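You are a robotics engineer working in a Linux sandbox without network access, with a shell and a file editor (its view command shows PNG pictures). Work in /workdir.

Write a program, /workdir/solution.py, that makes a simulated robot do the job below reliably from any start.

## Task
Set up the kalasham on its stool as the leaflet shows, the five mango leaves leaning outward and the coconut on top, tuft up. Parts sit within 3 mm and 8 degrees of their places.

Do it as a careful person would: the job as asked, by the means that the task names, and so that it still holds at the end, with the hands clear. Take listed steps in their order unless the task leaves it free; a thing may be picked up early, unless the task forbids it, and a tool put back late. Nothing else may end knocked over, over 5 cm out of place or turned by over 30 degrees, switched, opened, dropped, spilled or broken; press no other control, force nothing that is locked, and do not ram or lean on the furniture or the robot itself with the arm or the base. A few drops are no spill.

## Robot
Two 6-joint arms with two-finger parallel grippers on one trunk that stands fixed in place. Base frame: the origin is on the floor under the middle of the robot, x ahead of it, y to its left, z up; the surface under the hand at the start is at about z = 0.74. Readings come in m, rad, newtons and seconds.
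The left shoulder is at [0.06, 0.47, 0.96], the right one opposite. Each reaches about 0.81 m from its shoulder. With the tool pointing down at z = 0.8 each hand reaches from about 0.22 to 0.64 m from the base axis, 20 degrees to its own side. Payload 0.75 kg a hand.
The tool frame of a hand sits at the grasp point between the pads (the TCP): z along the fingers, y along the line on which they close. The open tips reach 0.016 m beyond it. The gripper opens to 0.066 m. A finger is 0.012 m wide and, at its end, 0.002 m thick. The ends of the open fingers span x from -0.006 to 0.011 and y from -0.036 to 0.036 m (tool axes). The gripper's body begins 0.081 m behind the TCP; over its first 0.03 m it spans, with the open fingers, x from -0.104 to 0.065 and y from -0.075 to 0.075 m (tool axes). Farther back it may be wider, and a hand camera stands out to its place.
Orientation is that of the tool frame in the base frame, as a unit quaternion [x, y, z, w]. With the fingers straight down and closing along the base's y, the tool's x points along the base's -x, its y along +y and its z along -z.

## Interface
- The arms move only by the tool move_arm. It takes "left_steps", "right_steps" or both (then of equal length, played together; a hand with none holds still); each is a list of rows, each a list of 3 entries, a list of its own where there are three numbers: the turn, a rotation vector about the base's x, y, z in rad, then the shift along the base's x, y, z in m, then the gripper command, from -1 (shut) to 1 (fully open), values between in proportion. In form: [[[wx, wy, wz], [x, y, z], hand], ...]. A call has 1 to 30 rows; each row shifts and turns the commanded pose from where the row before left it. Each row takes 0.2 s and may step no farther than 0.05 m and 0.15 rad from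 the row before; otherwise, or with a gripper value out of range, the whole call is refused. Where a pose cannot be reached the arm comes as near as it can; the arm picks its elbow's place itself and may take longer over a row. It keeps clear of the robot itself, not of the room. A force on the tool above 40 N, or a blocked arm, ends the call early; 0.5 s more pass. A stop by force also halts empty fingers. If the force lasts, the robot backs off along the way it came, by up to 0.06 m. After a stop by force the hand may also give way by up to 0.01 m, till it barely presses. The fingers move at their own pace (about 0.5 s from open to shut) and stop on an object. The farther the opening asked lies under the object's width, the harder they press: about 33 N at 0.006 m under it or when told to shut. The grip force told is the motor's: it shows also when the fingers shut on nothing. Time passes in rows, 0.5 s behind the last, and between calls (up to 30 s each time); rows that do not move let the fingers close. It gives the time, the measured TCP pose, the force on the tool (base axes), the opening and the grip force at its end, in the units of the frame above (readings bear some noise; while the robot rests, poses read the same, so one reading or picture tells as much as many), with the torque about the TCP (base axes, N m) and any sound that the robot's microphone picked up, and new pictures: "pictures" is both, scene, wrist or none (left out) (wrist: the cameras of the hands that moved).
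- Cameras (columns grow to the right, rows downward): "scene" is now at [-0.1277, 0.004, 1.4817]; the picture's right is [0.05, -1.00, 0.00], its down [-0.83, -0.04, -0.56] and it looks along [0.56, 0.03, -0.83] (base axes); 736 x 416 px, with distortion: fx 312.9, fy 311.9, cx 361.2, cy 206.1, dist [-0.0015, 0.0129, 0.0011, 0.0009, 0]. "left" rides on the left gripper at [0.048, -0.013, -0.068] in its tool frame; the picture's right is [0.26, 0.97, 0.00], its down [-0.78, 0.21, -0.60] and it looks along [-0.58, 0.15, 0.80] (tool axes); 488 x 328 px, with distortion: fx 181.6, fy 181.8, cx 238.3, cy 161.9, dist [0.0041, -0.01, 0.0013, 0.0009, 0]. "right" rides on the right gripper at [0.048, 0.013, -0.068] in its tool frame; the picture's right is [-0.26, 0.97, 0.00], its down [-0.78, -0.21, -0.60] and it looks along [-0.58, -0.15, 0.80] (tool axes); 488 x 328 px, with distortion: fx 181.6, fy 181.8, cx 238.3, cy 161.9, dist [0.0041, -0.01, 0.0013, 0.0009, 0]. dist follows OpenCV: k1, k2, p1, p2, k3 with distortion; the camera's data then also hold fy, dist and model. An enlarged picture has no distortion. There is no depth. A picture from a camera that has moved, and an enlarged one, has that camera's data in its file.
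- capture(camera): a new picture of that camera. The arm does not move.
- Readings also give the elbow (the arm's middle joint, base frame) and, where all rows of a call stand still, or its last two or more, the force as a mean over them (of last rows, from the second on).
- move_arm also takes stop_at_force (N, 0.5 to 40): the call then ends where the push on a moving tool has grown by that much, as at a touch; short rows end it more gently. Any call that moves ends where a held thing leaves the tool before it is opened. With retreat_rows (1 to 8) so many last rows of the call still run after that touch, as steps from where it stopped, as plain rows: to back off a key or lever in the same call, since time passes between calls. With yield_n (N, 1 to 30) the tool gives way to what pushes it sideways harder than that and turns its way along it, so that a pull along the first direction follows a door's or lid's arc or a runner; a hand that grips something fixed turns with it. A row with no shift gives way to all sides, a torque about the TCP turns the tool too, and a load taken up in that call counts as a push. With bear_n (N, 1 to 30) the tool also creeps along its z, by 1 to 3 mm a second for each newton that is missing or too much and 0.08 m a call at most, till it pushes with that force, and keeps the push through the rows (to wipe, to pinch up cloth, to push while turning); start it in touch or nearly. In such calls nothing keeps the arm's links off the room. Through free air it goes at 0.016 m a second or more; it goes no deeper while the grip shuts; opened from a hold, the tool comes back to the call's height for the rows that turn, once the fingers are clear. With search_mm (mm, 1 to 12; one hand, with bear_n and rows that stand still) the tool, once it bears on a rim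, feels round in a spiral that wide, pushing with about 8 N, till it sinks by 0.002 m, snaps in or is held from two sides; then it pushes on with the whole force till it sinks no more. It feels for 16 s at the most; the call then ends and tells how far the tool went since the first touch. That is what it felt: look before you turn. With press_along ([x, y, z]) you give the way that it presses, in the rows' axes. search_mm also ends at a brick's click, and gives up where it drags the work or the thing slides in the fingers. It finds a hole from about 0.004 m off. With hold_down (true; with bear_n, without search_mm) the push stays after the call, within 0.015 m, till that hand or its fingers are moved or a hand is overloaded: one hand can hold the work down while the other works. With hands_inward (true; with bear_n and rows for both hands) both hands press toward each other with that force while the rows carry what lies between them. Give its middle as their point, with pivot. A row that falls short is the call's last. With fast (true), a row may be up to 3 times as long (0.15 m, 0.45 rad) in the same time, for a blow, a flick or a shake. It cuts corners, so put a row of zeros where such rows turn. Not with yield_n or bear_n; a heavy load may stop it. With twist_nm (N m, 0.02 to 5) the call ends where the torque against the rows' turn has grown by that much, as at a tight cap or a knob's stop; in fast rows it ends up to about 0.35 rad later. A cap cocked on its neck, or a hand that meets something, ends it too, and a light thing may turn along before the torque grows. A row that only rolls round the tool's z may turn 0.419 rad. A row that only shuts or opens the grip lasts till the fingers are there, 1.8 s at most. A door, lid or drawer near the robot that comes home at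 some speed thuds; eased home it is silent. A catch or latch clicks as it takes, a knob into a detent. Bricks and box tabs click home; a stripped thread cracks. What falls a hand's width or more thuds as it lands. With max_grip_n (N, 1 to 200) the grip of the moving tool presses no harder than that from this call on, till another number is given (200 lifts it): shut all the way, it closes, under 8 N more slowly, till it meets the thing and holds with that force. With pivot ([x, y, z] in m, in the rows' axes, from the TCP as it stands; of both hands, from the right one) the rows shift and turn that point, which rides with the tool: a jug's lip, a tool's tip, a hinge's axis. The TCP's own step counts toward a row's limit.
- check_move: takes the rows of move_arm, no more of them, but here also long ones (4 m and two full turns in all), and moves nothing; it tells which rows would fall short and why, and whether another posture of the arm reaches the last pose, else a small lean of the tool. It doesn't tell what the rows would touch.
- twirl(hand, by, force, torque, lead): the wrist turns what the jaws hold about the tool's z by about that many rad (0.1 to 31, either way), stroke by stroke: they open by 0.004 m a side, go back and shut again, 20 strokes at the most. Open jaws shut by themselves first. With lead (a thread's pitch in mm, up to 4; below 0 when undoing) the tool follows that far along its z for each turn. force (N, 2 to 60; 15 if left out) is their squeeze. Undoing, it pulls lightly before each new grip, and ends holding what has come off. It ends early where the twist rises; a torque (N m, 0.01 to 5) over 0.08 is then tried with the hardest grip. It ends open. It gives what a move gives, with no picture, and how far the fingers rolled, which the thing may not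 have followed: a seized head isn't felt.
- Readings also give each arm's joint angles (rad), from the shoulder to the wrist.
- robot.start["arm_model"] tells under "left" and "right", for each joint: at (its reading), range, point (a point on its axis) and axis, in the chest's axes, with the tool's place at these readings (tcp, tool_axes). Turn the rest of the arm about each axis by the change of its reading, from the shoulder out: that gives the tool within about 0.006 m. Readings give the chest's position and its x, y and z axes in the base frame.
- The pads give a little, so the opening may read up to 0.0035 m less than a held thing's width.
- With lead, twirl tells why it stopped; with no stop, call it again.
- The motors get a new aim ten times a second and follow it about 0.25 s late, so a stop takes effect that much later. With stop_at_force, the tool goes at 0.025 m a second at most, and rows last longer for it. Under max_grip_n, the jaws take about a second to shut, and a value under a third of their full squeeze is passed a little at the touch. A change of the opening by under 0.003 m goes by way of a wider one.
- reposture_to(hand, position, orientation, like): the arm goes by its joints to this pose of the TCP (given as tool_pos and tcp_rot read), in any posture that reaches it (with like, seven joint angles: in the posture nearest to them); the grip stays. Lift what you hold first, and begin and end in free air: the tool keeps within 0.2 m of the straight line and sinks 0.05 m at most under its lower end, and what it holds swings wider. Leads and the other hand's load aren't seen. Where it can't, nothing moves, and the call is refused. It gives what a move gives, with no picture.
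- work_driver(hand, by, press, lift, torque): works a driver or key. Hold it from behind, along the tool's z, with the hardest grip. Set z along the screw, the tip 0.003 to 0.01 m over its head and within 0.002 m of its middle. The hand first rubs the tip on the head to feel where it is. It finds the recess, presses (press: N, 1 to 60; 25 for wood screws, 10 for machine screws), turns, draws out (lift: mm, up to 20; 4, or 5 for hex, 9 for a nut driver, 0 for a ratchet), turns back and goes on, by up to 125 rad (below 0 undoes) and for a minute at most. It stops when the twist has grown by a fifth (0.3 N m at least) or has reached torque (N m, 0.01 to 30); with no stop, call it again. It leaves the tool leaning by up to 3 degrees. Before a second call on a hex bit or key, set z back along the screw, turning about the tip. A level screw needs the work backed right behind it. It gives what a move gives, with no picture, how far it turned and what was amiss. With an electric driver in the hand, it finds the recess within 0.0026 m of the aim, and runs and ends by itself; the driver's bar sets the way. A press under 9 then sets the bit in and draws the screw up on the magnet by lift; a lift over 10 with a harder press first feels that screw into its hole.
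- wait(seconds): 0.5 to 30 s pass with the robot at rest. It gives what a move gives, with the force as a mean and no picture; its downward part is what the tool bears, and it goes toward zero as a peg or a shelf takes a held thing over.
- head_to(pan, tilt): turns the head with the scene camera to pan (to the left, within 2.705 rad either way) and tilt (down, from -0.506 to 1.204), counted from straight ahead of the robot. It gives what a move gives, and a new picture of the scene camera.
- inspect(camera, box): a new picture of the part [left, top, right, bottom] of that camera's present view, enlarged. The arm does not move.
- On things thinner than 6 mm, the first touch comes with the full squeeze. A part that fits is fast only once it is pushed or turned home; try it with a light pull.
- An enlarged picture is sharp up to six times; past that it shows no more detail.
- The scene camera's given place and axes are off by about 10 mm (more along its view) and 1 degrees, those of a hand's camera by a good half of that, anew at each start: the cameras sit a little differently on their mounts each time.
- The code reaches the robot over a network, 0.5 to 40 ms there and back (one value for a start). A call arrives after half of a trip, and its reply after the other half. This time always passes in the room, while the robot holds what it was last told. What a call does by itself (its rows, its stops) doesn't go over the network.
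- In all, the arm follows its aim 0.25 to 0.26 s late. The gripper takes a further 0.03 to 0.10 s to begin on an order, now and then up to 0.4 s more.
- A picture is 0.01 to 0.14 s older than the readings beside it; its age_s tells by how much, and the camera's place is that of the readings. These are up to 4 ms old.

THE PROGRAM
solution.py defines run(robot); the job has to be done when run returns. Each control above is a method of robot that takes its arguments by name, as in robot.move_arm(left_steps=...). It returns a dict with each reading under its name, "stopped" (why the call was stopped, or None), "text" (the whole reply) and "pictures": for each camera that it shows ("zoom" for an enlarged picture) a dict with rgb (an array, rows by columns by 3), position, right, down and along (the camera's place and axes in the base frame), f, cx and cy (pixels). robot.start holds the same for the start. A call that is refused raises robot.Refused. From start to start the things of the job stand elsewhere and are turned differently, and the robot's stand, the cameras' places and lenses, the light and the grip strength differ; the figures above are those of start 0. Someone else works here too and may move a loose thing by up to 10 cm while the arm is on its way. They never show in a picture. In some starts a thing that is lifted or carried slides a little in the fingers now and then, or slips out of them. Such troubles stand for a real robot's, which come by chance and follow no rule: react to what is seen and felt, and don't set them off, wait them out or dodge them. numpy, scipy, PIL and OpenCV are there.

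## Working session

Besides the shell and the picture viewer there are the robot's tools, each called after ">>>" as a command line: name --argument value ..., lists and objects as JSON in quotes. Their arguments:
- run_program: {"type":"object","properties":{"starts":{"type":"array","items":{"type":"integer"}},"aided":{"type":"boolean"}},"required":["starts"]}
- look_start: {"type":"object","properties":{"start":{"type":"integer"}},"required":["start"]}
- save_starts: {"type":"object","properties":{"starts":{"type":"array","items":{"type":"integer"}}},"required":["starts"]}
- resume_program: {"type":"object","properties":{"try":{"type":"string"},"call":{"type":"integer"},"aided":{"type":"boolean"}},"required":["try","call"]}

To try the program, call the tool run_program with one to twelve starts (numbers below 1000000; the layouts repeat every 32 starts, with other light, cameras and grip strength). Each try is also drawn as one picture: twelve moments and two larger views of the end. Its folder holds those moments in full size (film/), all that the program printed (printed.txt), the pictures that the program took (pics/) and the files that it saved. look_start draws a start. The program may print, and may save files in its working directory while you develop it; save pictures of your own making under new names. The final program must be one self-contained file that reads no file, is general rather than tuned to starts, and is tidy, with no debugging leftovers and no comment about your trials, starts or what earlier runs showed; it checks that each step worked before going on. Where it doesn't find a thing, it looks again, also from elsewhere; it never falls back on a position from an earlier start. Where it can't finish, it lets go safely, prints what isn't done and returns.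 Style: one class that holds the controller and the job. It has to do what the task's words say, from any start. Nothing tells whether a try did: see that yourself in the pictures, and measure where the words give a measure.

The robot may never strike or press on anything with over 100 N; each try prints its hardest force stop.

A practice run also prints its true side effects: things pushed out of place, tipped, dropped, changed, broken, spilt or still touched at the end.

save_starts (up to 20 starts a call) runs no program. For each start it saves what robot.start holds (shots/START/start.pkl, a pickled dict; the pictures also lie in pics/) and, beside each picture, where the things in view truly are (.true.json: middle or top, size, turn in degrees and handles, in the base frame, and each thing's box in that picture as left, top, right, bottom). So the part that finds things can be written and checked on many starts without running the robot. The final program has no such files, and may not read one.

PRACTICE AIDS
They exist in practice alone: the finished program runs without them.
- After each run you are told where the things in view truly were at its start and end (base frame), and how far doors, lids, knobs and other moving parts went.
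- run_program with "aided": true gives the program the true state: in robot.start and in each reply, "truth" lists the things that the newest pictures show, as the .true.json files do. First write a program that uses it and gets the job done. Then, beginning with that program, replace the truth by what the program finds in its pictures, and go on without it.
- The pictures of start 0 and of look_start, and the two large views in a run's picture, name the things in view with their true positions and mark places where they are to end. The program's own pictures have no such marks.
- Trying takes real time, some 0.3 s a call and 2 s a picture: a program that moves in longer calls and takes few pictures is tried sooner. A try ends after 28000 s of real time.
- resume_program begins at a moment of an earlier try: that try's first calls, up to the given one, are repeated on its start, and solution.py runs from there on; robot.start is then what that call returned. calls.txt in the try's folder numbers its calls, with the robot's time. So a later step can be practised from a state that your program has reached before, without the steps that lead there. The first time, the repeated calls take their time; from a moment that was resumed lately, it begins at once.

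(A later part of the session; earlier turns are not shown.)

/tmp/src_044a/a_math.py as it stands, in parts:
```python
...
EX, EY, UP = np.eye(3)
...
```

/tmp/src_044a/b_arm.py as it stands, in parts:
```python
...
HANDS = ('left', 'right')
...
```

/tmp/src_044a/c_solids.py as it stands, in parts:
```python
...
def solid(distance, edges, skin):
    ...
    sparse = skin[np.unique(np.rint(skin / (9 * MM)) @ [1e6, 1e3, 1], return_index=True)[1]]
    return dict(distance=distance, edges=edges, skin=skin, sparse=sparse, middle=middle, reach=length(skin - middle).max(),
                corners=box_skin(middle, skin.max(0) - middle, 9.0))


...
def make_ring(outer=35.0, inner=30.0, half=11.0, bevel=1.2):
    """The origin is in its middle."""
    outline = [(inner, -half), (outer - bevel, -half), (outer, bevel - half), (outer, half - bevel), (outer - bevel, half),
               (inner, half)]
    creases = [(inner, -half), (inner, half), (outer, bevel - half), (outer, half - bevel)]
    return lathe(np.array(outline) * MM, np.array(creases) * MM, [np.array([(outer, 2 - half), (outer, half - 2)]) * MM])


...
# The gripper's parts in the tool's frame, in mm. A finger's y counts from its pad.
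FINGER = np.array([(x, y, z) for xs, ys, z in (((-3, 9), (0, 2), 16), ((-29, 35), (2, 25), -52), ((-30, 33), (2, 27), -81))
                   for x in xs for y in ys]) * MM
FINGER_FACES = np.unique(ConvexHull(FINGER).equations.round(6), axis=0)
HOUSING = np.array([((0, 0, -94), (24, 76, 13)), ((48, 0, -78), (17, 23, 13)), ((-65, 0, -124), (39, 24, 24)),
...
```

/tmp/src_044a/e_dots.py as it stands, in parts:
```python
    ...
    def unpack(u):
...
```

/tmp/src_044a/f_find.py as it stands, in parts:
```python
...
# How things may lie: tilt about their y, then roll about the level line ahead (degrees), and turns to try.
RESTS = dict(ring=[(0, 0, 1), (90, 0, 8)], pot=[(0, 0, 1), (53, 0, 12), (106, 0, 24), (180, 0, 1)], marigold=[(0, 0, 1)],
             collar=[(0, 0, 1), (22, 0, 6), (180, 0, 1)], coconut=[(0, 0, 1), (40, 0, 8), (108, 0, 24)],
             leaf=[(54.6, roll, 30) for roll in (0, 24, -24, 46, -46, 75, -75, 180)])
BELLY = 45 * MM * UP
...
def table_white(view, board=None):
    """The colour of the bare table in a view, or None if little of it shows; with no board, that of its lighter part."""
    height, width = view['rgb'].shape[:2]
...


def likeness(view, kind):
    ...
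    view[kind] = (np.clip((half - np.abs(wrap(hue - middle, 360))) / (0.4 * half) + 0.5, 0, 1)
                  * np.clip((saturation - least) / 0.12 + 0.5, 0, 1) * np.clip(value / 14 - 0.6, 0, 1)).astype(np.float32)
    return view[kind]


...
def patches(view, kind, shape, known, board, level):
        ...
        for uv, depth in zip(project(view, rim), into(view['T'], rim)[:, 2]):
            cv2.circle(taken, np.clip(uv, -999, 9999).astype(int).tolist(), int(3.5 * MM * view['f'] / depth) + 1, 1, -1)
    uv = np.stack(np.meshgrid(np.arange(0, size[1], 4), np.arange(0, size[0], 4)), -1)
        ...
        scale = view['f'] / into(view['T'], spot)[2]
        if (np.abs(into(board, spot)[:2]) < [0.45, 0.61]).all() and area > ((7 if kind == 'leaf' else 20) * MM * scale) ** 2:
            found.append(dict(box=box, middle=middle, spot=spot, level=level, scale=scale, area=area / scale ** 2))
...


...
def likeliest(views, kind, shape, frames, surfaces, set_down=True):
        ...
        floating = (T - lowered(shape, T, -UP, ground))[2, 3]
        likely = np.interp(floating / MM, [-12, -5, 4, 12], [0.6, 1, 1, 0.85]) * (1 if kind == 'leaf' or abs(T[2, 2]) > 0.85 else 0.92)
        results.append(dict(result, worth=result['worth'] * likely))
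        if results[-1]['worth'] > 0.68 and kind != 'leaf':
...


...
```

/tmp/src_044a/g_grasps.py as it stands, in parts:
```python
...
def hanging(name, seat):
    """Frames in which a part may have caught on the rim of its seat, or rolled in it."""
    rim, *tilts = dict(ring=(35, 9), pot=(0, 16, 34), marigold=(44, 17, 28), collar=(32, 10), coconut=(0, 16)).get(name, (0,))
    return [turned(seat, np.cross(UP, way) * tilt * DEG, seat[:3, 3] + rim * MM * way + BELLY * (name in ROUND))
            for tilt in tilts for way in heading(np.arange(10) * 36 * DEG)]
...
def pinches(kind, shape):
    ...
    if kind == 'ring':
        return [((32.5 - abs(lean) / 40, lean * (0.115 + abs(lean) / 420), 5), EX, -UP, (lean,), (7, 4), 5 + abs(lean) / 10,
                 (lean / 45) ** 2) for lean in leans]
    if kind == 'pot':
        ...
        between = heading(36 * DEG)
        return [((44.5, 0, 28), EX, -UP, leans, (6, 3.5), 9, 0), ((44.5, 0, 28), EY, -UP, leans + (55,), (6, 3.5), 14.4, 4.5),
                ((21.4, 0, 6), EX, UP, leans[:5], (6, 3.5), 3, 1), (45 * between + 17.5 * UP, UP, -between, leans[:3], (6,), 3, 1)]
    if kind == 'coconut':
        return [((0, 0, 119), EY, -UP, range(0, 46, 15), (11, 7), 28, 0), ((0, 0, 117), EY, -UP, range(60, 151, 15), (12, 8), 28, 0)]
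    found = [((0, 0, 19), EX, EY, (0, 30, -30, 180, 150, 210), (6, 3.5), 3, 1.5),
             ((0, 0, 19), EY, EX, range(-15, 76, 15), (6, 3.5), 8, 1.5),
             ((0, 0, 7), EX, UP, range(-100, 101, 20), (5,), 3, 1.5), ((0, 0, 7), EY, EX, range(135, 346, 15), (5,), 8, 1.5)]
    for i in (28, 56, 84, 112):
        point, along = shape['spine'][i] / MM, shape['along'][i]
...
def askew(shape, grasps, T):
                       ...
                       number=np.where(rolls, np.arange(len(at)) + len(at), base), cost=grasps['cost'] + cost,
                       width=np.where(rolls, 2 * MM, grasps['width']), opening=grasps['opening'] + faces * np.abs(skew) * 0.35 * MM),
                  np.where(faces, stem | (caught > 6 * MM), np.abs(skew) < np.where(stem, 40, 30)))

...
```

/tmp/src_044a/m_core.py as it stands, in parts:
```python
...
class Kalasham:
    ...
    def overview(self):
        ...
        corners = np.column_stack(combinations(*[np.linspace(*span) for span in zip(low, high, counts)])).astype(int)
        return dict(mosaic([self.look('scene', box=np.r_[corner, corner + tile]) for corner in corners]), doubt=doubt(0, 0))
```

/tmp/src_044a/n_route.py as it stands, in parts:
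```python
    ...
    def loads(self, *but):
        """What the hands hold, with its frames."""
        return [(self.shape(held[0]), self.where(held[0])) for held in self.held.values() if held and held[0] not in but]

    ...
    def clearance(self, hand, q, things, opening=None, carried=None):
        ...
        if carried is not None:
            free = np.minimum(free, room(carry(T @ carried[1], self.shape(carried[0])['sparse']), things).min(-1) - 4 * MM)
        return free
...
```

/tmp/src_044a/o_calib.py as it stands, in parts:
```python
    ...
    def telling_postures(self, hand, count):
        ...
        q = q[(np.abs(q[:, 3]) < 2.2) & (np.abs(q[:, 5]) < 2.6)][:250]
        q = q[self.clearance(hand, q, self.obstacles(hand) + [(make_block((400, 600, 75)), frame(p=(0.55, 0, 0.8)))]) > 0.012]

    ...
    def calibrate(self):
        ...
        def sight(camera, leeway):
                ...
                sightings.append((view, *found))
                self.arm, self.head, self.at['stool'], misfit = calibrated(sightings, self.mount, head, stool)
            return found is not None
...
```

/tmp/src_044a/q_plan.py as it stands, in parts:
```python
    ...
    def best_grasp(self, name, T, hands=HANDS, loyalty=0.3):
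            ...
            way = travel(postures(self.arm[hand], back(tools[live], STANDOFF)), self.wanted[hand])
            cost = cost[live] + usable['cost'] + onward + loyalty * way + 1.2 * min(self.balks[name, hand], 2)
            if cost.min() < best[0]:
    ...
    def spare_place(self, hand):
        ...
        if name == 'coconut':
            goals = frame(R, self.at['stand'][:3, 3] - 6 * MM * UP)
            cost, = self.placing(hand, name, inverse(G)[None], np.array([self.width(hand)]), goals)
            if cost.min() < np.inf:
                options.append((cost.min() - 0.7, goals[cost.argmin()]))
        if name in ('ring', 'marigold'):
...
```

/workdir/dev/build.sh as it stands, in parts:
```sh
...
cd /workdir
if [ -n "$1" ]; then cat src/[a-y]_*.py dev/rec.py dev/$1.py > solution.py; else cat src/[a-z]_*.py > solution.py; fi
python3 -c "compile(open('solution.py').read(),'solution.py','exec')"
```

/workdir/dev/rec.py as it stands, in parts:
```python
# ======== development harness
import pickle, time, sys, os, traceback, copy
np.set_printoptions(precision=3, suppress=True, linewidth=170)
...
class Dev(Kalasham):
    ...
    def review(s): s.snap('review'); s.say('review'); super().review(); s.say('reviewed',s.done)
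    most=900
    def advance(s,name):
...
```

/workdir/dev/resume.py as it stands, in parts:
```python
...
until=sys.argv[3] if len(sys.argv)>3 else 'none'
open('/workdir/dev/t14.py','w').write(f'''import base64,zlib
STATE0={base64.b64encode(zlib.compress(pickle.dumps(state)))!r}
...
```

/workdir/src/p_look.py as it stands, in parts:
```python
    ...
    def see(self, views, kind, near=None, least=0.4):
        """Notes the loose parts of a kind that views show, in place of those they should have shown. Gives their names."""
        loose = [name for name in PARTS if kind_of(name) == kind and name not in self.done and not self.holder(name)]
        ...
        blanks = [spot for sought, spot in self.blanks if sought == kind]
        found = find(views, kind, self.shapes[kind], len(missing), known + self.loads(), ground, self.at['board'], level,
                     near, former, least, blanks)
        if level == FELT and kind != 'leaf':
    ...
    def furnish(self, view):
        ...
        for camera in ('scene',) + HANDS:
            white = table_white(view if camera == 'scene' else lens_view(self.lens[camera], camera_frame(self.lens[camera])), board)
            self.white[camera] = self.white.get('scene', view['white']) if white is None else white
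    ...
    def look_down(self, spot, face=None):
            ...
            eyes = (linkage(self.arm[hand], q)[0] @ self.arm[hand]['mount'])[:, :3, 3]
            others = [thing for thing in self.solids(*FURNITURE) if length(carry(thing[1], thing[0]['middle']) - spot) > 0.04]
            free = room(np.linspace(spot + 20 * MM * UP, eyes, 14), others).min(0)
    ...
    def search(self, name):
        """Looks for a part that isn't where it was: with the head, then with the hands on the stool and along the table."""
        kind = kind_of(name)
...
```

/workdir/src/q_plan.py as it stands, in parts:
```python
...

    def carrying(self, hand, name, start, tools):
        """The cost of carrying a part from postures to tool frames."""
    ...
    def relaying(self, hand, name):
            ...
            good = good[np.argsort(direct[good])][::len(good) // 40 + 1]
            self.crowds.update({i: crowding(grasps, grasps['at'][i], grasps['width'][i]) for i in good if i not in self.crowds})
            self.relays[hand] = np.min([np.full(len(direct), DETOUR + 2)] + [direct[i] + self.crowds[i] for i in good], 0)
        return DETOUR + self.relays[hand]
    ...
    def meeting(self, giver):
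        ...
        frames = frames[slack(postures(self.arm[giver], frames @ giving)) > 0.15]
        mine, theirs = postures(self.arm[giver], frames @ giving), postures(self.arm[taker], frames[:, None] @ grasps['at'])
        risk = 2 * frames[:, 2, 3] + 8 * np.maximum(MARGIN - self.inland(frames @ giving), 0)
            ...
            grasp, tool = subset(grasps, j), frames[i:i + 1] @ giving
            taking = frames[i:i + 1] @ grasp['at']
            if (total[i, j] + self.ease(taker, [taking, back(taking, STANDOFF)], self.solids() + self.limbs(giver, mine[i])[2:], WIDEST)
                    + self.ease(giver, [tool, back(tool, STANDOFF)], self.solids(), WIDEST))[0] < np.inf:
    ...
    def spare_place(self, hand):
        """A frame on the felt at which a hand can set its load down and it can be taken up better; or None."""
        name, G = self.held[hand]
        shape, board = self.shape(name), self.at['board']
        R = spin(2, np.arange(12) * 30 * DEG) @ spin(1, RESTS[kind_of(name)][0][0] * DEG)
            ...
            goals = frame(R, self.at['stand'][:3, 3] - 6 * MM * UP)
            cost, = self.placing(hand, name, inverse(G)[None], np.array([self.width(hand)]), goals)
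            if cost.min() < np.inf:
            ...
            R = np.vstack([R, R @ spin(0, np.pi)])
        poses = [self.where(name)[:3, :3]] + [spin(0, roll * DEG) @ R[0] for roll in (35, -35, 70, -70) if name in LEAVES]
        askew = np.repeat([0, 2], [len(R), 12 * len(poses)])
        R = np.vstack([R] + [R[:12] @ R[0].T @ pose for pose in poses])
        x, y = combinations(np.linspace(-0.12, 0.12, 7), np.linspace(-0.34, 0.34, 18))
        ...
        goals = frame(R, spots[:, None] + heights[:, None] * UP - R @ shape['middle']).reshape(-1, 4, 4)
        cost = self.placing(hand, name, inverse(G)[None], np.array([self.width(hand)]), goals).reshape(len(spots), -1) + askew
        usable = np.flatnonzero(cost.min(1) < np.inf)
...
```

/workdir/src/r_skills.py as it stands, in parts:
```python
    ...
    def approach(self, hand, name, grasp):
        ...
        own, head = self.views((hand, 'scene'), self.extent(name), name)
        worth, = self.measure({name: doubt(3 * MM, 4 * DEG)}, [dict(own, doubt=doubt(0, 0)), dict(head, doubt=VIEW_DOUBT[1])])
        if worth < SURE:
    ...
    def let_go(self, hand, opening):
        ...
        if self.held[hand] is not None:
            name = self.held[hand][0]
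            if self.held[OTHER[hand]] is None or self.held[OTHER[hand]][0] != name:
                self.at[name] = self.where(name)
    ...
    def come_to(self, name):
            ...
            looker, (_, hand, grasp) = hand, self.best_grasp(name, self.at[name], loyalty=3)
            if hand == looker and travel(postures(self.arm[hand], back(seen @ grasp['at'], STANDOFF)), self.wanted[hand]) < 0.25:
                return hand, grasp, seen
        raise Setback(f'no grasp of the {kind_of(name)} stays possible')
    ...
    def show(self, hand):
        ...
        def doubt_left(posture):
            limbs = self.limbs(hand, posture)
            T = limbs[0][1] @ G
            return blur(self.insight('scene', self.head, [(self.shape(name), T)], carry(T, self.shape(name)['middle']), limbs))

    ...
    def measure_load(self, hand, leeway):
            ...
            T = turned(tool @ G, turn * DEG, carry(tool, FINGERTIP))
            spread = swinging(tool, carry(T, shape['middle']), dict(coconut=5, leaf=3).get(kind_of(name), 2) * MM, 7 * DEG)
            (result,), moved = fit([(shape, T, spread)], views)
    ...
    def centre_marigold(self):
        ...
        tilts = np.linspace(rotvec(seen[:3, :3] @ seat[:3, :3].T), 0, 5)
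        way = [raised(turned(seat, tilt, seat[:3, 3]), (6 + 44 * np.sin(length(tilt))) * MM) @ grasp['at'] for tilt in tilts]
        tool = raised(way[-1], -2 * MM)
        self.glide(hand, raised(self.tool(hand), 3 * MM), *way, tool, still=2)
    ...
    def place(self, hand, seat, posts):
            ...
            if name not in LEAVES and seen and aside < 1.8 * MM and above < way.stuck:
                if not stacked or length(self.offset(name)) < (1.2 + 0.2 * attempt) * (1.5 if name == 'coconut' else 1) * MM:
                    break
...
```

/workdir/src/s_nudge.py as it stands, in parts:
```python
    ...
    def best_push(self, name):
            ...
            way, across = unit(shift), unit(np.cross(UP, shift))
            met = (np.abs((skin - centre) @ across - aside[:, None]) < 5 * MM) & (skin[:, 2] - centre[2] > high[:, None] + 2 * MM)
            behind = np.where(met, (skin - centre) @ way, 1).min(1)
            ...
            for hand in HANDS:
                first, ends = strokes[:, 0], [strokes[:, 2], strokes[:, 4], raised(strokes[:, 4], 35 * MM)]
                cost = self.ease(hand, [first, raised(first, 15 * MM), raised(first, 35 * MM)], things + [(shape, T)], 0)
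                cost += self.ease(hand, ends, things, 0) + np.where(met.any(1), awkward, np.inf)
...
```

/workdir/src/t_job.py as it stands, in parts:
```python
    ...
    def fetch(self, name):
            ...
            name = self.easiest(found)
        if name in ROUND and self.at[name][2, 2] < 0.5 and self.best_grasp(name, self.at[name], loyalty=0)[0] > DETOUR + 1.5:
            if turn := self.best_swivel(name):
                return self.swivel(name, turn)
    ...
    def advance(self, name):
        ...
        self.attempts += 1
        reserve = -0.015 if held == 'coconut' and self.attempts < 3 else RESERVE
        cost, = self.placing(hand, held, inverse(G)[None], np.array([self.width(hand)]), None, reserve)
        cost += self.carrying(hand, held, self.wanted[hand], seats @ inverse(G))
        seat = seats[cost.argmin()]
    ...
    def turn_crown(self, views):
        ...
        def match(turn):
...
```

```bash
cd /workdir && export OMP_NUM_THREADS=1 OPENBLAS_NUM_THREADS=1 && cat > /tmp/e2.py <<'E'
import sys; sys.path.insert(0,'/workdir/dev')
from ed import *
f='src/c_solids.py'
sub(f,''' middle=middle, reach=length(skin - middle).max(),
                corners=''',''' middle=middle,
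                reach=length(skin - middle).max(), corners=''')
sub(f,''' (outer, half - bevel), (outer - bevel, half),
               (inner, half)]''',''' (outer, half - bevel),
               (outer - bevel, half), (inner, half)]''')
sub(f,'''    return lathe(np.array(outline) * MM, np.array(creases) * MM, [np.array([(outer, 2 - half), (outer, half - 2)]) * MM])''',
'''    side = [(outer, 2 - half), (outer, half - 2)]
    return lathe(np.array(outline) * MM, np.array(creases) * MM, [np.array(side) * MM])''')
sub(f,'''FINGER = np.array([(x, y, z) for xs, ys, z in (((-3, 9), (0, 2), 16), ((-29, 35), (2, 25), -52), ((-30, 33), (2, 27), -81))
''','''FINGER = np.array([(x, y, z)
                   for xs, ys, z in (((-3, 9), (0, 2), 16), ((-29, 35), (2, 25), -52), ((-30, 33), (2, 27), -81))
''')
f='src/f_find.py'
sub(f,''' (180, 0, 1)], marigold=[(0, 0, 1)],
             collar=[(0, 0, 1), (22, 0, 6), (180, 0, 1)], coconut=''',''' (180, 0, 1)],
             marigold=[(0, 0, 1)], collar=[(0, 0, 1), (22, 0, 6), (180, 0, 1)],
             coconut=''')
sub(f,'''or None if little of it shows; with no board, that of its lighter part."""''','''or None if little of it shows; with no board, of its lighter part."""''')
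sub(f,'''                  * np.clip((saturation - least) / 0.12 + 0.5, 0, 1) * np.clip(value''','''                  * np.clip((saturation - least) / 0.12 + 0.5, 0, 1)
                  * np.clip(value''')
sub(f,'''            cv2.circle(taken, np.clip(uv, -999, 9999).astype(int).tolist(), int(3.5 * MM * view['f'] / depth) + 1, 1, -1)''',
'''            radius = int(3.5 * MM * view['f'] / depth) + 1
            cv2.circle(taken, np.clip(uv, -999, 9999).astype(int).tolist(), radius, 1, -1)''')
sub(f,'''        if (np.abs(into(board, spot)[:2]) < [0.45, 0.61]).all() and area > ((7 if kind == 'leaf' else 20) * MM * scale) ** 2:''',
'''        least = ((7 if kind == 'leaf' else 20) * MM * scale) ** 2
        if (np.abs(into(board, spot)[:2]) < [0.45, 0.61]).all() and area > least:''')
sub(f,'''[0.6, 1, 1, 0.85]) * (1 if kind == 'leaf' or abs(T[2, 2]) > 0.85 else 0.92)''','''[0.6, 1, 1, 0.85])
        likely *= 1 if kind == 'leaf' or abs(T[2, 2]) > 0.85 else 0.92''')
f='src/g_grasps.py'
sub(f,''' collar=(32, 10), coconut=(0, 16)).get''',''' collar=(32, 10),
                       coconut=(0, 16)).get''')
sub(f,''' (lean,), (7, 4), 5 + abs(lean) / 10,
                 (lean / 45) ** 2)''',''' (lean,), (7, 4),
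                 5 + abs(lean) / 10, (lean / 45) ** 2)''')
sub(f,'''(6, 3.5), 9, 0), ((44.5''','''(6, 3.5), 9, 0),
                ((44.5''')
sub(f,'''(6, 3.5), 3, 1), (45 * between''','''(6, 3.5), 3, 1),
                (45 * between''')
sub(f,'''(11, 7), 28, 0), ((0, 0, 117)''','''(11, 7), 28, 0),
                ((0, 0, 117)''')
sub(f,'''(5,), 3, 1.5), ((0, 0, 7)''','''(5,), 3, 1.5),
             ((0, 0, 7)''')
sub(f,'''grasps['width']), opening=grasps['opening'] + faces''','''grasps['width']),
                       opening=grasps['opening'] + faces''')
f='src/m_core.py'
sub(f,'''        return dict(mosaic([self.look('scene', box=np.r_[corner, corner + tile]) for corner in corners]), doubt=doubt(0, 0))''',
'''        tiles = [self.look('scene', box=np.r_[corner, corner + tile]) for corner in corners]
        return dict(mosaic(tiles), doubt=doubt(0, 0))''')
f='src/n_route.py'
sub(f,'''        return [(self.shape(held[0]), self.where(held[0])) for held in self.held.values() if held and held[0] not in but]''',
'''        names = [held[0] for held in self.held.values() if held and held[0] not in but]
        return [(self.shape(name), self.where(name)) for name in names]''')
sub(f,'''            free = np.minimum(free, room(carry(T @ carried[1], self.shape(carried[0])['sparse']), things).min(-1) - 4 * MM)''',
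'''            load = carry(T @ carried[1], self.shape(carried[0])['sparse'])
            free = np.minimum(free, room(load, things).min(-1) - 4 * MM)''')
f='src/o_calib.py'
sub(f,'''        q = q[self.clearance(hand, q, self.obstacles(hand) + [(make_block((400, 600, 75)), frame(p=(0.55, 0, 0.8)))]) > 0.012]''',
'''        unknown = (make_block((400, 600, 75)), frame(p=(0.55, 0, 0.8)))
        q = q[self.clearance(hand, q, self.obstacles(hand) + [unknown]) > 0.012]''')
f='src/p_look.py'
sub(f,'''in place of those they should have shown. Gives their names."""''','''in place of those they should show. Gives their names."""''')
sub(f,''' ground, self.at['board'], level,
                     near,''',''' ground, self.at['board'],
                     level, near,''')
sub(f,'''            white = table_white(view if camera == 'scene' else lens_view(self.lens[camera], camera_frame(self.lens[camera])), board)''',
'''            lens = self.lens[camera]
            white = table_white(view if camera == 'scene' else lens_view(lens, camera_frame(lens)), board)''')
sub(f,'''            others = [thing for thing in self.solids(*FURNITURE) if length(carry(thing[1], thing[0]['middle']) - spot) > 0.04]''',
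'''            others = [(shape, T) for shape, T in self.solids(*FURNITURE)
                      if length(carry(T, shape['middle']) - spot) > 0.04]''')
sub(f,'''"""Looks for a part that isn't where it was: with the head, then with the hands on the stool and along the table."""''',
'''"""Looks for a lost part: with the head, then with the hands on the stool and along the table."""''')
f='src/q_plan.py'
sub(f,'''grasps['width'][i]) for i in good if i not in self.crowds})''','''grasps['width'][i])
                                for i in good if i not in self.crowds})''')
sub(f,'''            self.relays[hand] = np.min([np.full(len(direct), DETOUR + 2)] + [direct[i] + self.crowds[i] for i in good], 0)''',
'''            costs = [direct[i] + self.crowds[i] for i in good]
            self.relays[hand] = np.min(costs + [np.full(len(direct), DETOUR + 2)], 0)''')
sub(f,'''        mine, theirs = postures(self.arm[giver], frames @ giving), postures(self.arm[taker], frames[:, None] @ grasps['at'])''',
'''        mine = postures(self.arm[giver], frames @ giving)
        theirs = postures(self.arm[taker], frames[:, None] @ grasps['at'])''')
sub(f,'''            taking = frames[i:i + 1] @ grasp['at']
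            if (total[i, j] + self.ease(taker, [taking, back(taking, STANDOFF)], self.solids() + self.limbs(giver, mine[i])[2:], WIDEST)''',
'''            taking, things = frames[i:i + 1] @ grasp['at'], self.solids() + self.limbs(giver, mine[i])[2:]
            if (total[i, j] + self.ease(taker, [taking, back(taking, STANDOFF)], things, WIDEST)''')
sub(f,'''        poses = [self.where(name)[:3, :3]] + [spin(0, roll * DEG) @ R[0] for roll in (35, -35, 70, -70) if name in LEAVES]
        askew = np.repeat(''','''        poses = [self.where(name)[:3, :3]]
        poses += [spin(0, roll * DEG) @ R[0] for roll in (35, -35, 70, -70) if name in LEAVES]
        unsteady = np.repeat(''')
sub(f,'''        cost = self.placing(hand, name, inverse(G)[None], np.array([self.width(hand)]), goals).reshape(len(spots), -1) + askew''',
'''        cost = self.setting(hand, goals).reshape(len(spots), -1) + unsteady''')
sub(f,'''            cost, = self.placing(hand, name, inverse(G)[None], np.array([self.width(hand)]), goals)''','''            cost = self.setting(hand, goals)''')
sub(f,'''        name, G = self.held[hand]
        shape, board = self.shape(name), self.at['board']''','''        name = self.held[hand][0]
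        shape, board = self.shape(name), self.at['board']''')
sub(f,'''    def carrying(self''','''    def setting(self, hand, goals=None, reserve=RESERVE):
        """The cost of setting a hand's load down at each goal, as it is held now."""
        name, G = self.held[hand]
        return self.placing(hand, name, inverse(G)[None], np.array([self.width(hand)]), goals, reserve)[0]

    def carrying(self''')
f='src/r_skills.py'
sub(f,'''        worth, = self.measure({name: doubt(3 * MM, 4 * DEG)}, [dict(own, doubt=doubt(0, 0)), dict(head, doubt=VIEW_DOUBT[1])])''',
'''        views = [dict(own, doubt=doubt(0, 0)), dict(head, doubt=VIEW_DOUBT[1])]
        worth, = self.measure({name: doubt(3 * MM, 4 * DEG)}, views)''')
sub(f,'''            if hand == looker and travel(postures(self.arm[hand], back(seen @ grasp['at'], STANDOFF)), self.wanted[hand]) < 0.25:
                return hand, grasp, seen''','''            if hand == looker:
                if travel(postures(self.arm[hand], back(seen @ grasp['at'], STANDOFF)), self.wanted[hand]) < 0.25:
                    return hand, grasp, seen''')
sub(f,'''            T = limbs[0][1] @ G
            return blur(self.insight('scene', self.head, [(self.shape(name), T)], carry(T, self.shape(name)['middle']), limbs))''',
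'''            shape, T = self.shape(name), limbs[0][1] @ G
            return blur(self.insight('scene', self.head, [(shape, T)], carry(T, shape['middle']), limbs))''')
sub(f,'''            spread = swinging(tool, carry(T, shape['middle']), dict(coconut=5, leaf=3).get(kind_of(name), 2) * MM, 7 * DEG)''',
'''            slide = dict(coconut=5, leaf=3).get(kind_of(name), 2) * MM
            spread = swinging(tool, carry(T, shape['middle']), slide, 7 * DEG)''')
sub(f,''' * MM) @ grasp['at'] for tilt in tilts]''',''' * MM) @ grasp['at']
               for tilt in tilts]''')
sub(f,'''                if not stacked or length(self.offset(name)) < (1.2 + 0.2 * attempt) * (1.5 if name == 'coconut' else 1) * MM:''',
'''                allowed = (1.2 + 0.2 * attempt) * (1.5 if name == 'coconut' else 1) * MM
                if not stacked or length(self.offset(name)) < allowed:''')
f='src/s_nudge.py'
sub(f,'''            met = (np.abs((skin - centre) @ across - aside[:, None]) < 5 * MM) & (skin[:, 2] - centre[2] > high[:, None] + 2 * MM)''',
'''            met = np.abs((skin - centre) @ across - aside[:, None]) < 5 * MM
            met &= skin[:, 2] - centre[2] > high[:, None] + 2 * MM''')
sub(f,'''                first, ends = strokes[:, 0], [strokes[:, 2], strokes[:, 4], raised(strokes[:, 4], 35 * MM)]
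                cost = self.ease(hand, [first, raised(first, 15 * MM), raised(first, 35 * MM)], things + [(shape, T)], 0)''',
'''                ends = [strokes[:, 2], strokes[:, 4], raised(strokes[:, 4], 35 * MM)]
                way_in = [raised(strokes[:, 0], height * MM) for height in (0, 15, 35)]
                cost = self.ease(hand, way_in, things + [(shape, T)], 0)''')
f='src/t_job.py'
sub(f,'''        if name in ROUND and self.at[name][2, 2] < 0.5 and self.best_grasp(name, self.at[name], loyalty=0)[0] > DETOUR + 1.5:
            if turn := self.best_swivel(name):''','''        if name in ROUND and self.at[name][2, 2] < 0.5:
            if self.best_grasp(name, self.at[name], loyalty=0)[0] > DETOUR + 1.5 and (turn := self.best_swivel(name)):''')
sub(f,'''            results, _ = fit([(self.shape(name), T, doubt(MM, 1.5 * DEG)) for name, T in zip(crown, frames)], views, False)''',
'''            parts = [(self.shape(name), T, doubt(MM, 1.5 * DEG)) for name, T in zip(crown, frames)]
            results, _ = fit(parts, views, False)''')
sub(f,'''        reserve = -0.015 if held == 'coconut' and self.attempts < 3 else RESERVE
        cost, = self.placing(hand, held, inverse(G)[None], np.array([self.width(hand)]), None, reserve)
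''','''        # The coconut is hard to put down and take again, so at first the arm may stretch farther for it.
        cost = self.setting(hand, reserve=-0.015 if held == 'coconut' and self.attempts < 3 else RESERVE)
''')
E
python3 /tmp/e2.py; dev/build.sh; awk 'length($0)>120{print FILENAME":"FNR": "$0}' src/*.py | cut -c5-; grep -n "askew" src/q_plan.py
cat > /tmp/lint.py <<'E'
import ast,builtins,symtable,sys
src=open('/workdir/solution.py').read(); t=ast.parse(src); top=symtable.symtable(src,'s','exec'); g={s.get_name() for s in top.get_symbols() if s.is_assigned() or s.is_imported() or s.is_namespace()}
used=set()
def walk(tb):
    for s in tb.get_symbols():
        if s.is_referenced() and (s.is_global() or tb is top):
            used.add(s.get_name())
            if s.get_name() not in g and not hasattr(builtins,s.get_name()): print('undefined',s.get_name(),tb.get_name())
        if tb.get_type()=='function' and s.is_local() and not s.is_referenced() and s.get_name() not in('_','self','.0') and not any(c.lookup(s.get_name()).is_free() for c in tb.get_children() if s.get_name() in c.get_identifiers()): print('unused local',s.get_name(),tb.get_name())
    for c in tb.get_children(): walk(c)
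walk(top); print('unused globals',g-used)
cls=[n for n in t.body if isinstance(n,ast.ClassDef) and n.name=='Kalasham'][0]
meth={n.name for n in cls.body if isinstance(n,ast.FunctionDef)}; A=[n for n in ast.walk(t) if isinstance(n,ast.Attribute) and isinstance(n.value,ast.Name) and n.value.id in('self','job')]
load={n.attr for n in A if isinstance(n.ctx,ast.Load)}; store={n.attr for n in A if isinstance(n.ctx,ast.Store)}
print('unused methods',meth-load,'unset',load-meth-store,'unread',store-load,'clash',meth&store)
E
python3 /tmp/lint.py
```

```text
83:        grasps = askew(shape, self.grasps[kind], T) if kind == 'leaf' else all_round(kind, self.grasps[kind], T)
unused local pitch box_skin
unused local count resample
unused local s resample
unused local z rectangle
unused local counts rectangle
unused local P make_collar
unused local T make_collar
unused local kind make_collar
unused local signs make_block
unused local eye lambda
unused local eye lambda
unused local z finger_skin
unused local P lambda
unused local line before
unused local width before
unused local span linearise
unused local views other_rests
unused local T other_rests
unused local centre other_rests
unused local kind rated
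unused local shape rated
unused local T rated
unused local shape distinct
unused local like find
unused local shown find
unused local seat hanging
unused local rim hanging
unused local which subset
unused local grasps crowding
unused local gripper crowding
unused local at paced
unused local but solids
unused local but loads
unused local sway go
unused local margin go
unused local sights telling_postures
unused local misfit sight
unused local things veiled
unused local points views
unused local margin extent
unused local P extent
unused local moved measure
unused local kind loose
unused local taken seats
unused local middle approach
unused local tool let_go
unused local tool show
unused local runs swivel
unused local turn turn_crown
unused globals {'Seat', 'run', 'least_squares'}
unused methods {'__init__'} unset {'patience'} unread set() clash set()
```

```bash
cd /workdir && export OMP_NUM_THREADS=1 OPENBLAS_NUM_THREADS=1 && grep -n "least_squares" src/*.py; grep -n "def calibrated" -A32 src/e_dots.py | tail -12; cat > /tmp/q7.py <<'E'
import sys; sys.path.insert(0,'/workdir/dev')
from snap import *
for run,n in (('043_start1010','0642'),('043_start1010','0836'),('043_start1007','0646'),('043_start1002','0637'),('042_start436','0640')):
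    k,args=restore(snaps(run,n+'_advance')[0],loud=False,draw=False); hand=[h for h in HANDS if k.held[h]][0]
    print(run,n,hand,'loose',k.setting(hand,reserve=-.015).min(),'stand',k.at['stand'][:3,3])
    for b in (1,2):
        k.balks['coconut',hand]=b; t=time.time(); T=k.spare_place(hand); g=k.best_grasp('coconut',T,loyalty=0); print('  ',b,T[:3,3],g[:2],round(time.time()-t,1))
E
python3 /tmp/q7.py
```

```text
src/a_math.py:10:from scipy.optimize import least_squares
97-        for sighting in sightings:
98-            camera, off = sighting[0]['camera'], misfit(state, *sighting)
99-            J = np.zeros((len(off), len(u)))
100-            for i in np.r_[own[camera], -3:0]:
101-                J[:, i] = (misfit(nudged[i], *sighting) - off) / 1e-3
102-            # Each view of a hand is also off by the play in its joints.
103-            play = J[:, own[camera][:6]] / ERROR_SPREAD[:6] * (0 if camera == 'scene' else 0.0015)
104-            W = np.linalg.inv(play @ play.T + 0.15 ** 2 * np.eye(len(off)))
105-            W /= max(off @ W @ off / 60, 1) if step > 2 else 1
106-            normal_matrix, pull = normal_matrix + J.T @ W @ J, pull - J.T @ W @ off
107-            misses.append(length(off.reshape(-1, 2)).mean())
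108-        u = u + np.linalg.solve(normal_matrix, pull)
043_start1010 0642 left loose 1.0426878885920259 stand [0.577 0.258 0.758]
   1 [0.379 0.086 0.749] (np.float64(0.2373843214140073), 'right') 1.0
   2 [0.459 0.047 0.749] (np.float64(0.2316528773450873), 'right') 1.0
043_start1010 0836 left loose 0.9470034423324513 stand [0.577 0.258 0.758]
   1 [0.459 0.047 0.749] (np.float64(0.24806703177191175), 'right') 1.0
   2 [0.459 0.047 0.749] (np.float64(0.24806703177191175), 'right') 1.0
043_start1007 0646 left loose inf stand [0.532 0.284 0.758]
   1 [0.374 0.112 0.749] (np.float64(0.26601159128731766), 'right') 1.3
   2 [0.334 0.112 0.749] (np.float64(0.2713494034958219), 'right') 1.3
043_start1002 0637 left loose 1.099279767695656 stand [0.578 0.298 0.758]
   1 [0.372 0.053 0.749] (np.float64(0.2246274372644295), 'right') 1.1
   2 [0.372 0.053 0.749] (np.float64(0.2246274372644295), 'right') 1.0
042_start436 0640 right loose inf stand [0.574 0.251 0.758]
   1 [ 0.372 -0.118  0.749] (np.float64(0.24631585812513052), 'left') 1.1
   2 [ 0.372 -0.118  0.749] (np.float64(0.24631585812513052), 'left') 1.2
```

```bash
cd /workdir && export OMP_NUM_THREADS=1 OPENBLAS_NUM_THREADS=1 && python3 - <<'E'
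import glob,re
for f in sorted(glob.glob('/workdir/runs/0*/log.txt')):
    L=open(f).read().split('\n')
    for i,l in enumerate(L):
        if 'put down' in l and any('load coconut' in x for x in L[max(i-3,0):i]):
            nxt=[x for x in L[i:i+30] if 'see coconut' in x][:1]; g=[x for x in L[i:i+5] if 'grip' in x][:1]
            print(f[14:27],l[:24],'|',g and g[0][17:70],'|',nxt and nxt[0][17:90])
E
sed -n 108,112p src/e_dots.py; grep -n "def calibrated" -A3 src/e_dots.py; grep -n "misses" src/e_dots.py
```

```text
018_start37/l  653 1555s put down righ |  right miss [1.1 0.5 4.2] -> [1.7 1.  4.3] w 38.2 F 0 | []
019_start65/l   62  152s put down left |  left miss [ 0.1 -3.9  8.9] -> [ 0.7 -3.7  6.3] w 38. | coconut left ['coconut 0.70 err[3 3 0] tilt 15/11']
019_start68/l   61  152s put down left | [] | []
026_start119/   63  161s put down left |  left miss [0.9 1.4 5. ] -> [1.  1.9 4.8] w 38.0 F 0. | coconut left ['coconut 0.84 err[0 0 2] tilt 1/1']
026_start99/l  200  513s put down left | [] | []
027_start121/   92  226s put down left |  left miss [2.1 0.8 2.2] -> [1.4 0.7 2. ] w 38.0 F 0. | coconut left ['coconut 0.74 err[-4  2  3] tilt 5/4']
028_start136/  426  908s put down left |  left miss [ 1.6 -0.2  4.3] -> [ 2.  -0.5  4.1] w 37. | coconut left ['coconut 0.78 err[-3  0  3] tilt 2/3']
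030_start129/  637 1322s put down left |  left miss [0.4 1.6 5. ] -> [1.  1.5 3.8] w 37.8 F 0. | coconut left ['coconut 0.75 err[1 1 3] tilt 4/4']
030_start154/  565 1233s put down left |  left miss [2.8 0.7 6.6] -> [ 3.  -0.1  5.9] w 35.7 F | coconut left ['coconut 0.81 err[-4  0  4] tilt 1/3']
033_start266/  630 1214s put down left |  left miss [ 2.3 -0.   4.8] -> [1.1 0.  3.8] w 34.0 F | coconut left ['coconut 0.86 err[ 0 -1  4] tilt 8/8']
033_start266/  709 1414s put down righ |  right miss [ 0.6 -0.2  2.6] -> [1.9 0.1 3.3] w 38.9  | []
033_start283/  728 1323s put down left |  left miss [2.3 0.1 4.3] -> [2.8 0.5 4.2] w 36.7 F 0. | coconut left ['coconut 0.78 err[-5  1  3] tilt 8/7']
035_start328/  774 1480s put down left |  left miss [3.6 1.4 5. ] -> [2.7 0.1 3.7] w 38.6 F 0. | coconut left ['coconut 0.79 err[-3  0  2] tilt 6/5']
035_start343/  729 1459s put down left |  left miss [ 1.3 -0.7  6. ] -> [ 1.  -0.   5.6] w 37. | coconut left ['coconut 0.82 err[ 1 -1  3] tilt 1/1']
036_start356/  481  752s put down left |  left miss [ 2.6 -0.6  4.2] -> [ 2.7 -0.4  3.9] w 37. | coconut left ['coconut 0.80 err[-1 -1  4] tilt 3/2']
036_start361/  499  831s put down left |  left miss [1.7 2.  6.4] -> [-0.9  1.   0.2] w 38.3 F | coconut left ['coconut 0.70 err[-5  1  4] tilt 12/12']
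042_start417/  533  955s put down left |  left miss [1.5 0.  4.7] -> [ 1.5 -0.4  2.8] w 36.7 F | coconut left ['coconut 0.78 err[1 0 3] tilt 4/4']
042_start431/  642 1221s put down left |  left miss [1.3 1.4 4. ] -> [1.4 1.3 3.7] w 37.9 F 0. | coconut left ['coconut 0.82 err[-1  1  2] tilt 2/1']
042_start436/  640 1220s put down righ |  right miss [ 0.5 -0.2  3.4] -> [-0.1 -0.5  3.5] w 38 | coconut right ['coconut 0.72 err[ 0 -1  3] tilt 0/0']
043_start1002  637 1186s put down left |  left miss [2.2 0.5 5.1] -> [ 1.3 -0.1  4.2] w 38.3 F | coconut left ['coconut 0.75 ']
043_start1007  646 1178s put down left |  left miss [1.8 0.8 5.7] -> [2.7 0.2 3.4] w 38.4 F 0. | coconut left ['coconut 0.80 ']
043_start1010  642 1174s put down left |  left miss [ 2.9 -0.4  7.8] -> [ 2.8 -0.   7.9] w 37. | coconut left ['coconut 0.75 ']
043_start1010  663 1225s put down left |  left miss [ 2.1  0.2 10.8] -> [ 1.4 -0.   7. ] w 37. | coconut left ['coconut 0.52 ']
043_start1010  794 1579s put down left |  left miss [ 3.  -1.5  7.6] -> [ 3.1 -1.2  6.7] w 36. | coconut left ['coconut 0.47 ']
043_start1010  815 1628s put down left |  left miss [ 1.6 -1.2  6.4] -> [ 2.3 -2.1  7.6] w 34. | coconut left ['coconut 0.83 ']
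043_start1010  836 1671s put down left | [] | []
043_start1010  891 1812s put down left |  left miss [ 1.7 -1.   6.5] -> [ 0.5 -1.   6. ] w 37. | coconut left ['coconut 0.80 ']
043_start1010  914 1865s put down left |  left miss [ 0.7 -0.8  4.3] -> [ 0.9 -1.1  4.4] w 37. | []
        u = u + np.linalg.solve(normal_matrix, pull)
    return (*unpack(u), np.array(misses))


76:def calibrated(sightings, mounts, head, stool):
77-    """Arms, head camera and stool frame that best explain views of the dots, and the misfit of each view."""
78-    count = len(ERROR_SPREAD)
79-    spread = np.r_[ERROR_SPREAD, ERROR_SPREAD, [12 * MM] * 3, [1.2 * DEG] * 3, 0.1, 0.1, 0.3]
59:    misses = np.minimum(tree.query(uv + shifts[:, None])[0], 2.5 * size).sum(1)
61:    for shift in shifts[np.argsort(misses)[:6]]:
96:        normal_matrix, pull, misses = np.eye(len(u)), -u, []
107:            misses.append(length(off.reshape(-1, 2)).mean())
109:    return (*unpack(u), np.array(misses))
```

```bash
cd /workdir && export OMP_NUM_THREADS=1 OPENBLAS_NUM_THREADS=1 && cat > /tmp/e3.py <<'E'
import sys; sys.path.insert(0,'/workdir/dev')
from ed import *
sub('src/a_math.py','from scipy.optimize import least_squares\n','')
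sub('src/e_dots.py','views of the dots, and the misfit of each view."""','views of the dots."""')
sub('src/e_dots.py','normal_matrix, pull, misses = np.eye(len(u)), -u, []','normal_matrix, pull = np.eye(len(u)), -u')
sub('src/e_dots.py','            misses.append(length(off.reshape(-1, 2)).mean())\n','')
sub('src/e_dots.py','return (*unpack(u), np.array(misses))','return unpack(u)')
sub('src/o_calib.py',"self.at['stool'], misfit = calibrated","self.at['stool'] = calibrated")
sub('src/q_plan.py',"self.at['stand'][:3, 3] - 6 * MM * UP","self.at['stand'][:3, 3] - 4 * MM * UP")
sub('src/q_plan.py',"cost.min() - 0.7, goals","cost.min() - 1.5, goals")
sub('src/q_plan.py',"""            cost = cost[live] + usable['cost'] + onward + loyalty * way + 1.2 * min(self.balks[name, hand], 2)""",
"""            # A hand that has had to put this part down again and again leaves it to the other, if that can take it.
            cost = cost[live] + usable['cost'] + onward + loyalty * way + 1.5 * np.clip(self.balks[name, hand] - 1, 0, 2)""")
sub('dev/rec.py','most=900','most=1050')
sub('dev/tools.py','import pickle,','from scipy.optimize import least_squares\nimport pickle,')
E
python3 /tmp/e3.py; sed -n '/def calibrated/,$p' src/e_dots.py | sed -n 5,14p;  python3 /tmp/q7.py; dev/build.sh; awk 'length($0)>120{print FILENAME":"FNR": "$0}' src/*.py | cut -c5-; python3 /tmp/lint.py | grep -v "unused local"
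```

```text
    own = dict(left=np.arange(count), right=count + np.arange(count), scene=2 * count + np.arange(6))

    def unpack(u):
        x = u * spread
        return ({hand: make_arm(hand, mounts[hand], x[own[hand]]) for hand in HANDS},
                frame(rot(x[-6:-3]) @ head[:3, :3], head[:3, 3] + x[-9:-6]),
                frame(spin(2, x[-1]) @ stool[:3, :3], stool[:3, 3] + np.r_[x[-3:-1], 0]))

    def misfit(state, view, numbers, uv):
        arm = state[0].get(view['camera'])
043_start1010 0642 left loose 1.0426878885920259 stand [0.577 0.258 0.758]
   1 [0.577 0.258 0.754] (np.float64(1.0648196007088142), 'left') 0.9
   2 [0.459 0.047 0.749] (np.float64(0.2316528773450873), 'right') 1.0
043_start1010 0836 left loose 0.9470034423324513 stand [0.577 0.258 0.758]
   1 [0.577 0.258 0.754] (np.float64(1.3319506347398746), 'left') 1.0
   2 [0.459 0.047 0.749] (np.float64(0.24806703177191175), 'right') 1.0
043_start1007 0646 left loose inf stand [0.532 0.284 0.758]
   1 [0.532 0.284 0.754] (np.float64(0.4205895729836805), 'left') 1.3
   2 [0.334 0.112 0.749] (np.float64(0.2713494034958219), 'right') 1.2
043_start1002 0637 left loose 1.099279767695656 stand [0.578 0.298 0.758]
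   1 [0.578 0.298 0.754] (np.float64(0.44250437362250605), 'left') 1.0
   2 [0.372 0.053 0.749] (np.float64(0.2246274372644295), 'right') 1.0
042_start436 0640 right loose inf stand [0.574 0.251 0.758]
   1 [ 0.372 -0.118  0.749] (np.float64(0.24631585812513052), 'left') 1.1
   2 [ 0.372 -0.118  0.749] (np.float64(0.24631585812513052), 'left') 1.2
q_plan.py:106:             cost = cost[live] + usable['cost'] + onward + loyalty * way + 1.5 * np.clip(self.balks[name, hand] - 1, 0, 2)
unused globals {'Seat', 'run'}
unused methods {'__init__'} unset {'patience'} unread set() clash set()
```

```bash
cd /workdir && export OMP_NUM_THREADS=1 OPENBLAS_NUM_THREADS=1 && cat > /tmp/e3.py <<'E'
import sys; sys.path.insert(0,'/workdir/dev')
from ed import *
sub('src/q_plan.py',"""            # A hand that has had to put this part down again and again leaves it to the other, if that can take it.
            cost = cost[live] + usable['cost'] + onward + loyalty * way + 1.5 * np.clip(self.balks[name, hand] - 1, 0, 2)""",
"""            cost = cost[live] + usable['cost'] + onward + loyalty * way
            # A hand that has had to put this part down again and again leaves it to the other, if that can take it.
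            cost += 1.5 * np.clip(self.balks[name, hand] - 1, 0, 2)""")
E
python3 /tmp/e3.py; cat > /tmp/q8.py <<'E'
import sys; sys.path.insert(0,'/workdir/dev')
from snap import *
# the changed code on logged replies: preparation, then one step from many moments
class Stop(Exception): pass
class T(Off):
    def play(s,*a,**k): raise Stop
    def look(s,*a,**k): raise Stop
    def rest(s,hand): pass
    def follow_stool(s): pass
    def locate(s,name): return [name]
n=0
for f in snaps('043_start100[1279]','*advance')[::3]:
    k,args=restore(f,loud=False,draw=False); k.__class__=T
    try: k.advance(*args)
    except Stop: n+=1
    except Setback as e: print(f,e)
print(n)
k,args=restore(snaps('043_start1003','*advance')[12],loud=False,draw=False); print(k.best_push(k.loose('leaf')[0])[:2])
class Head(Again):
    Refused=Exception
r=Head('/workdir/runs/043_start1000',0,[]); r.start=with_rgb(r.start); k=Kalasham(r); k.prepare(); print(r.n,list(k.at))
E
time python3 /tmp/q8.py && dev/build.sh t1 && cp -r src /tmp/src_044
```

```text
37
(np.float64(4.270399984185935), 'right')
54 ['trunk', 'board', 'table', 'wall', 'rack', 'stand', 'leaflet', 'stool', 'coconut', 'pot', 'collar', 'marigold', 'ring', 'leaf1', 'leaf2', 'leaf3', 'leaf4', 'leaf5']
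real	0m35.975s
user	0m35.226s
sys	0m1.007s
```

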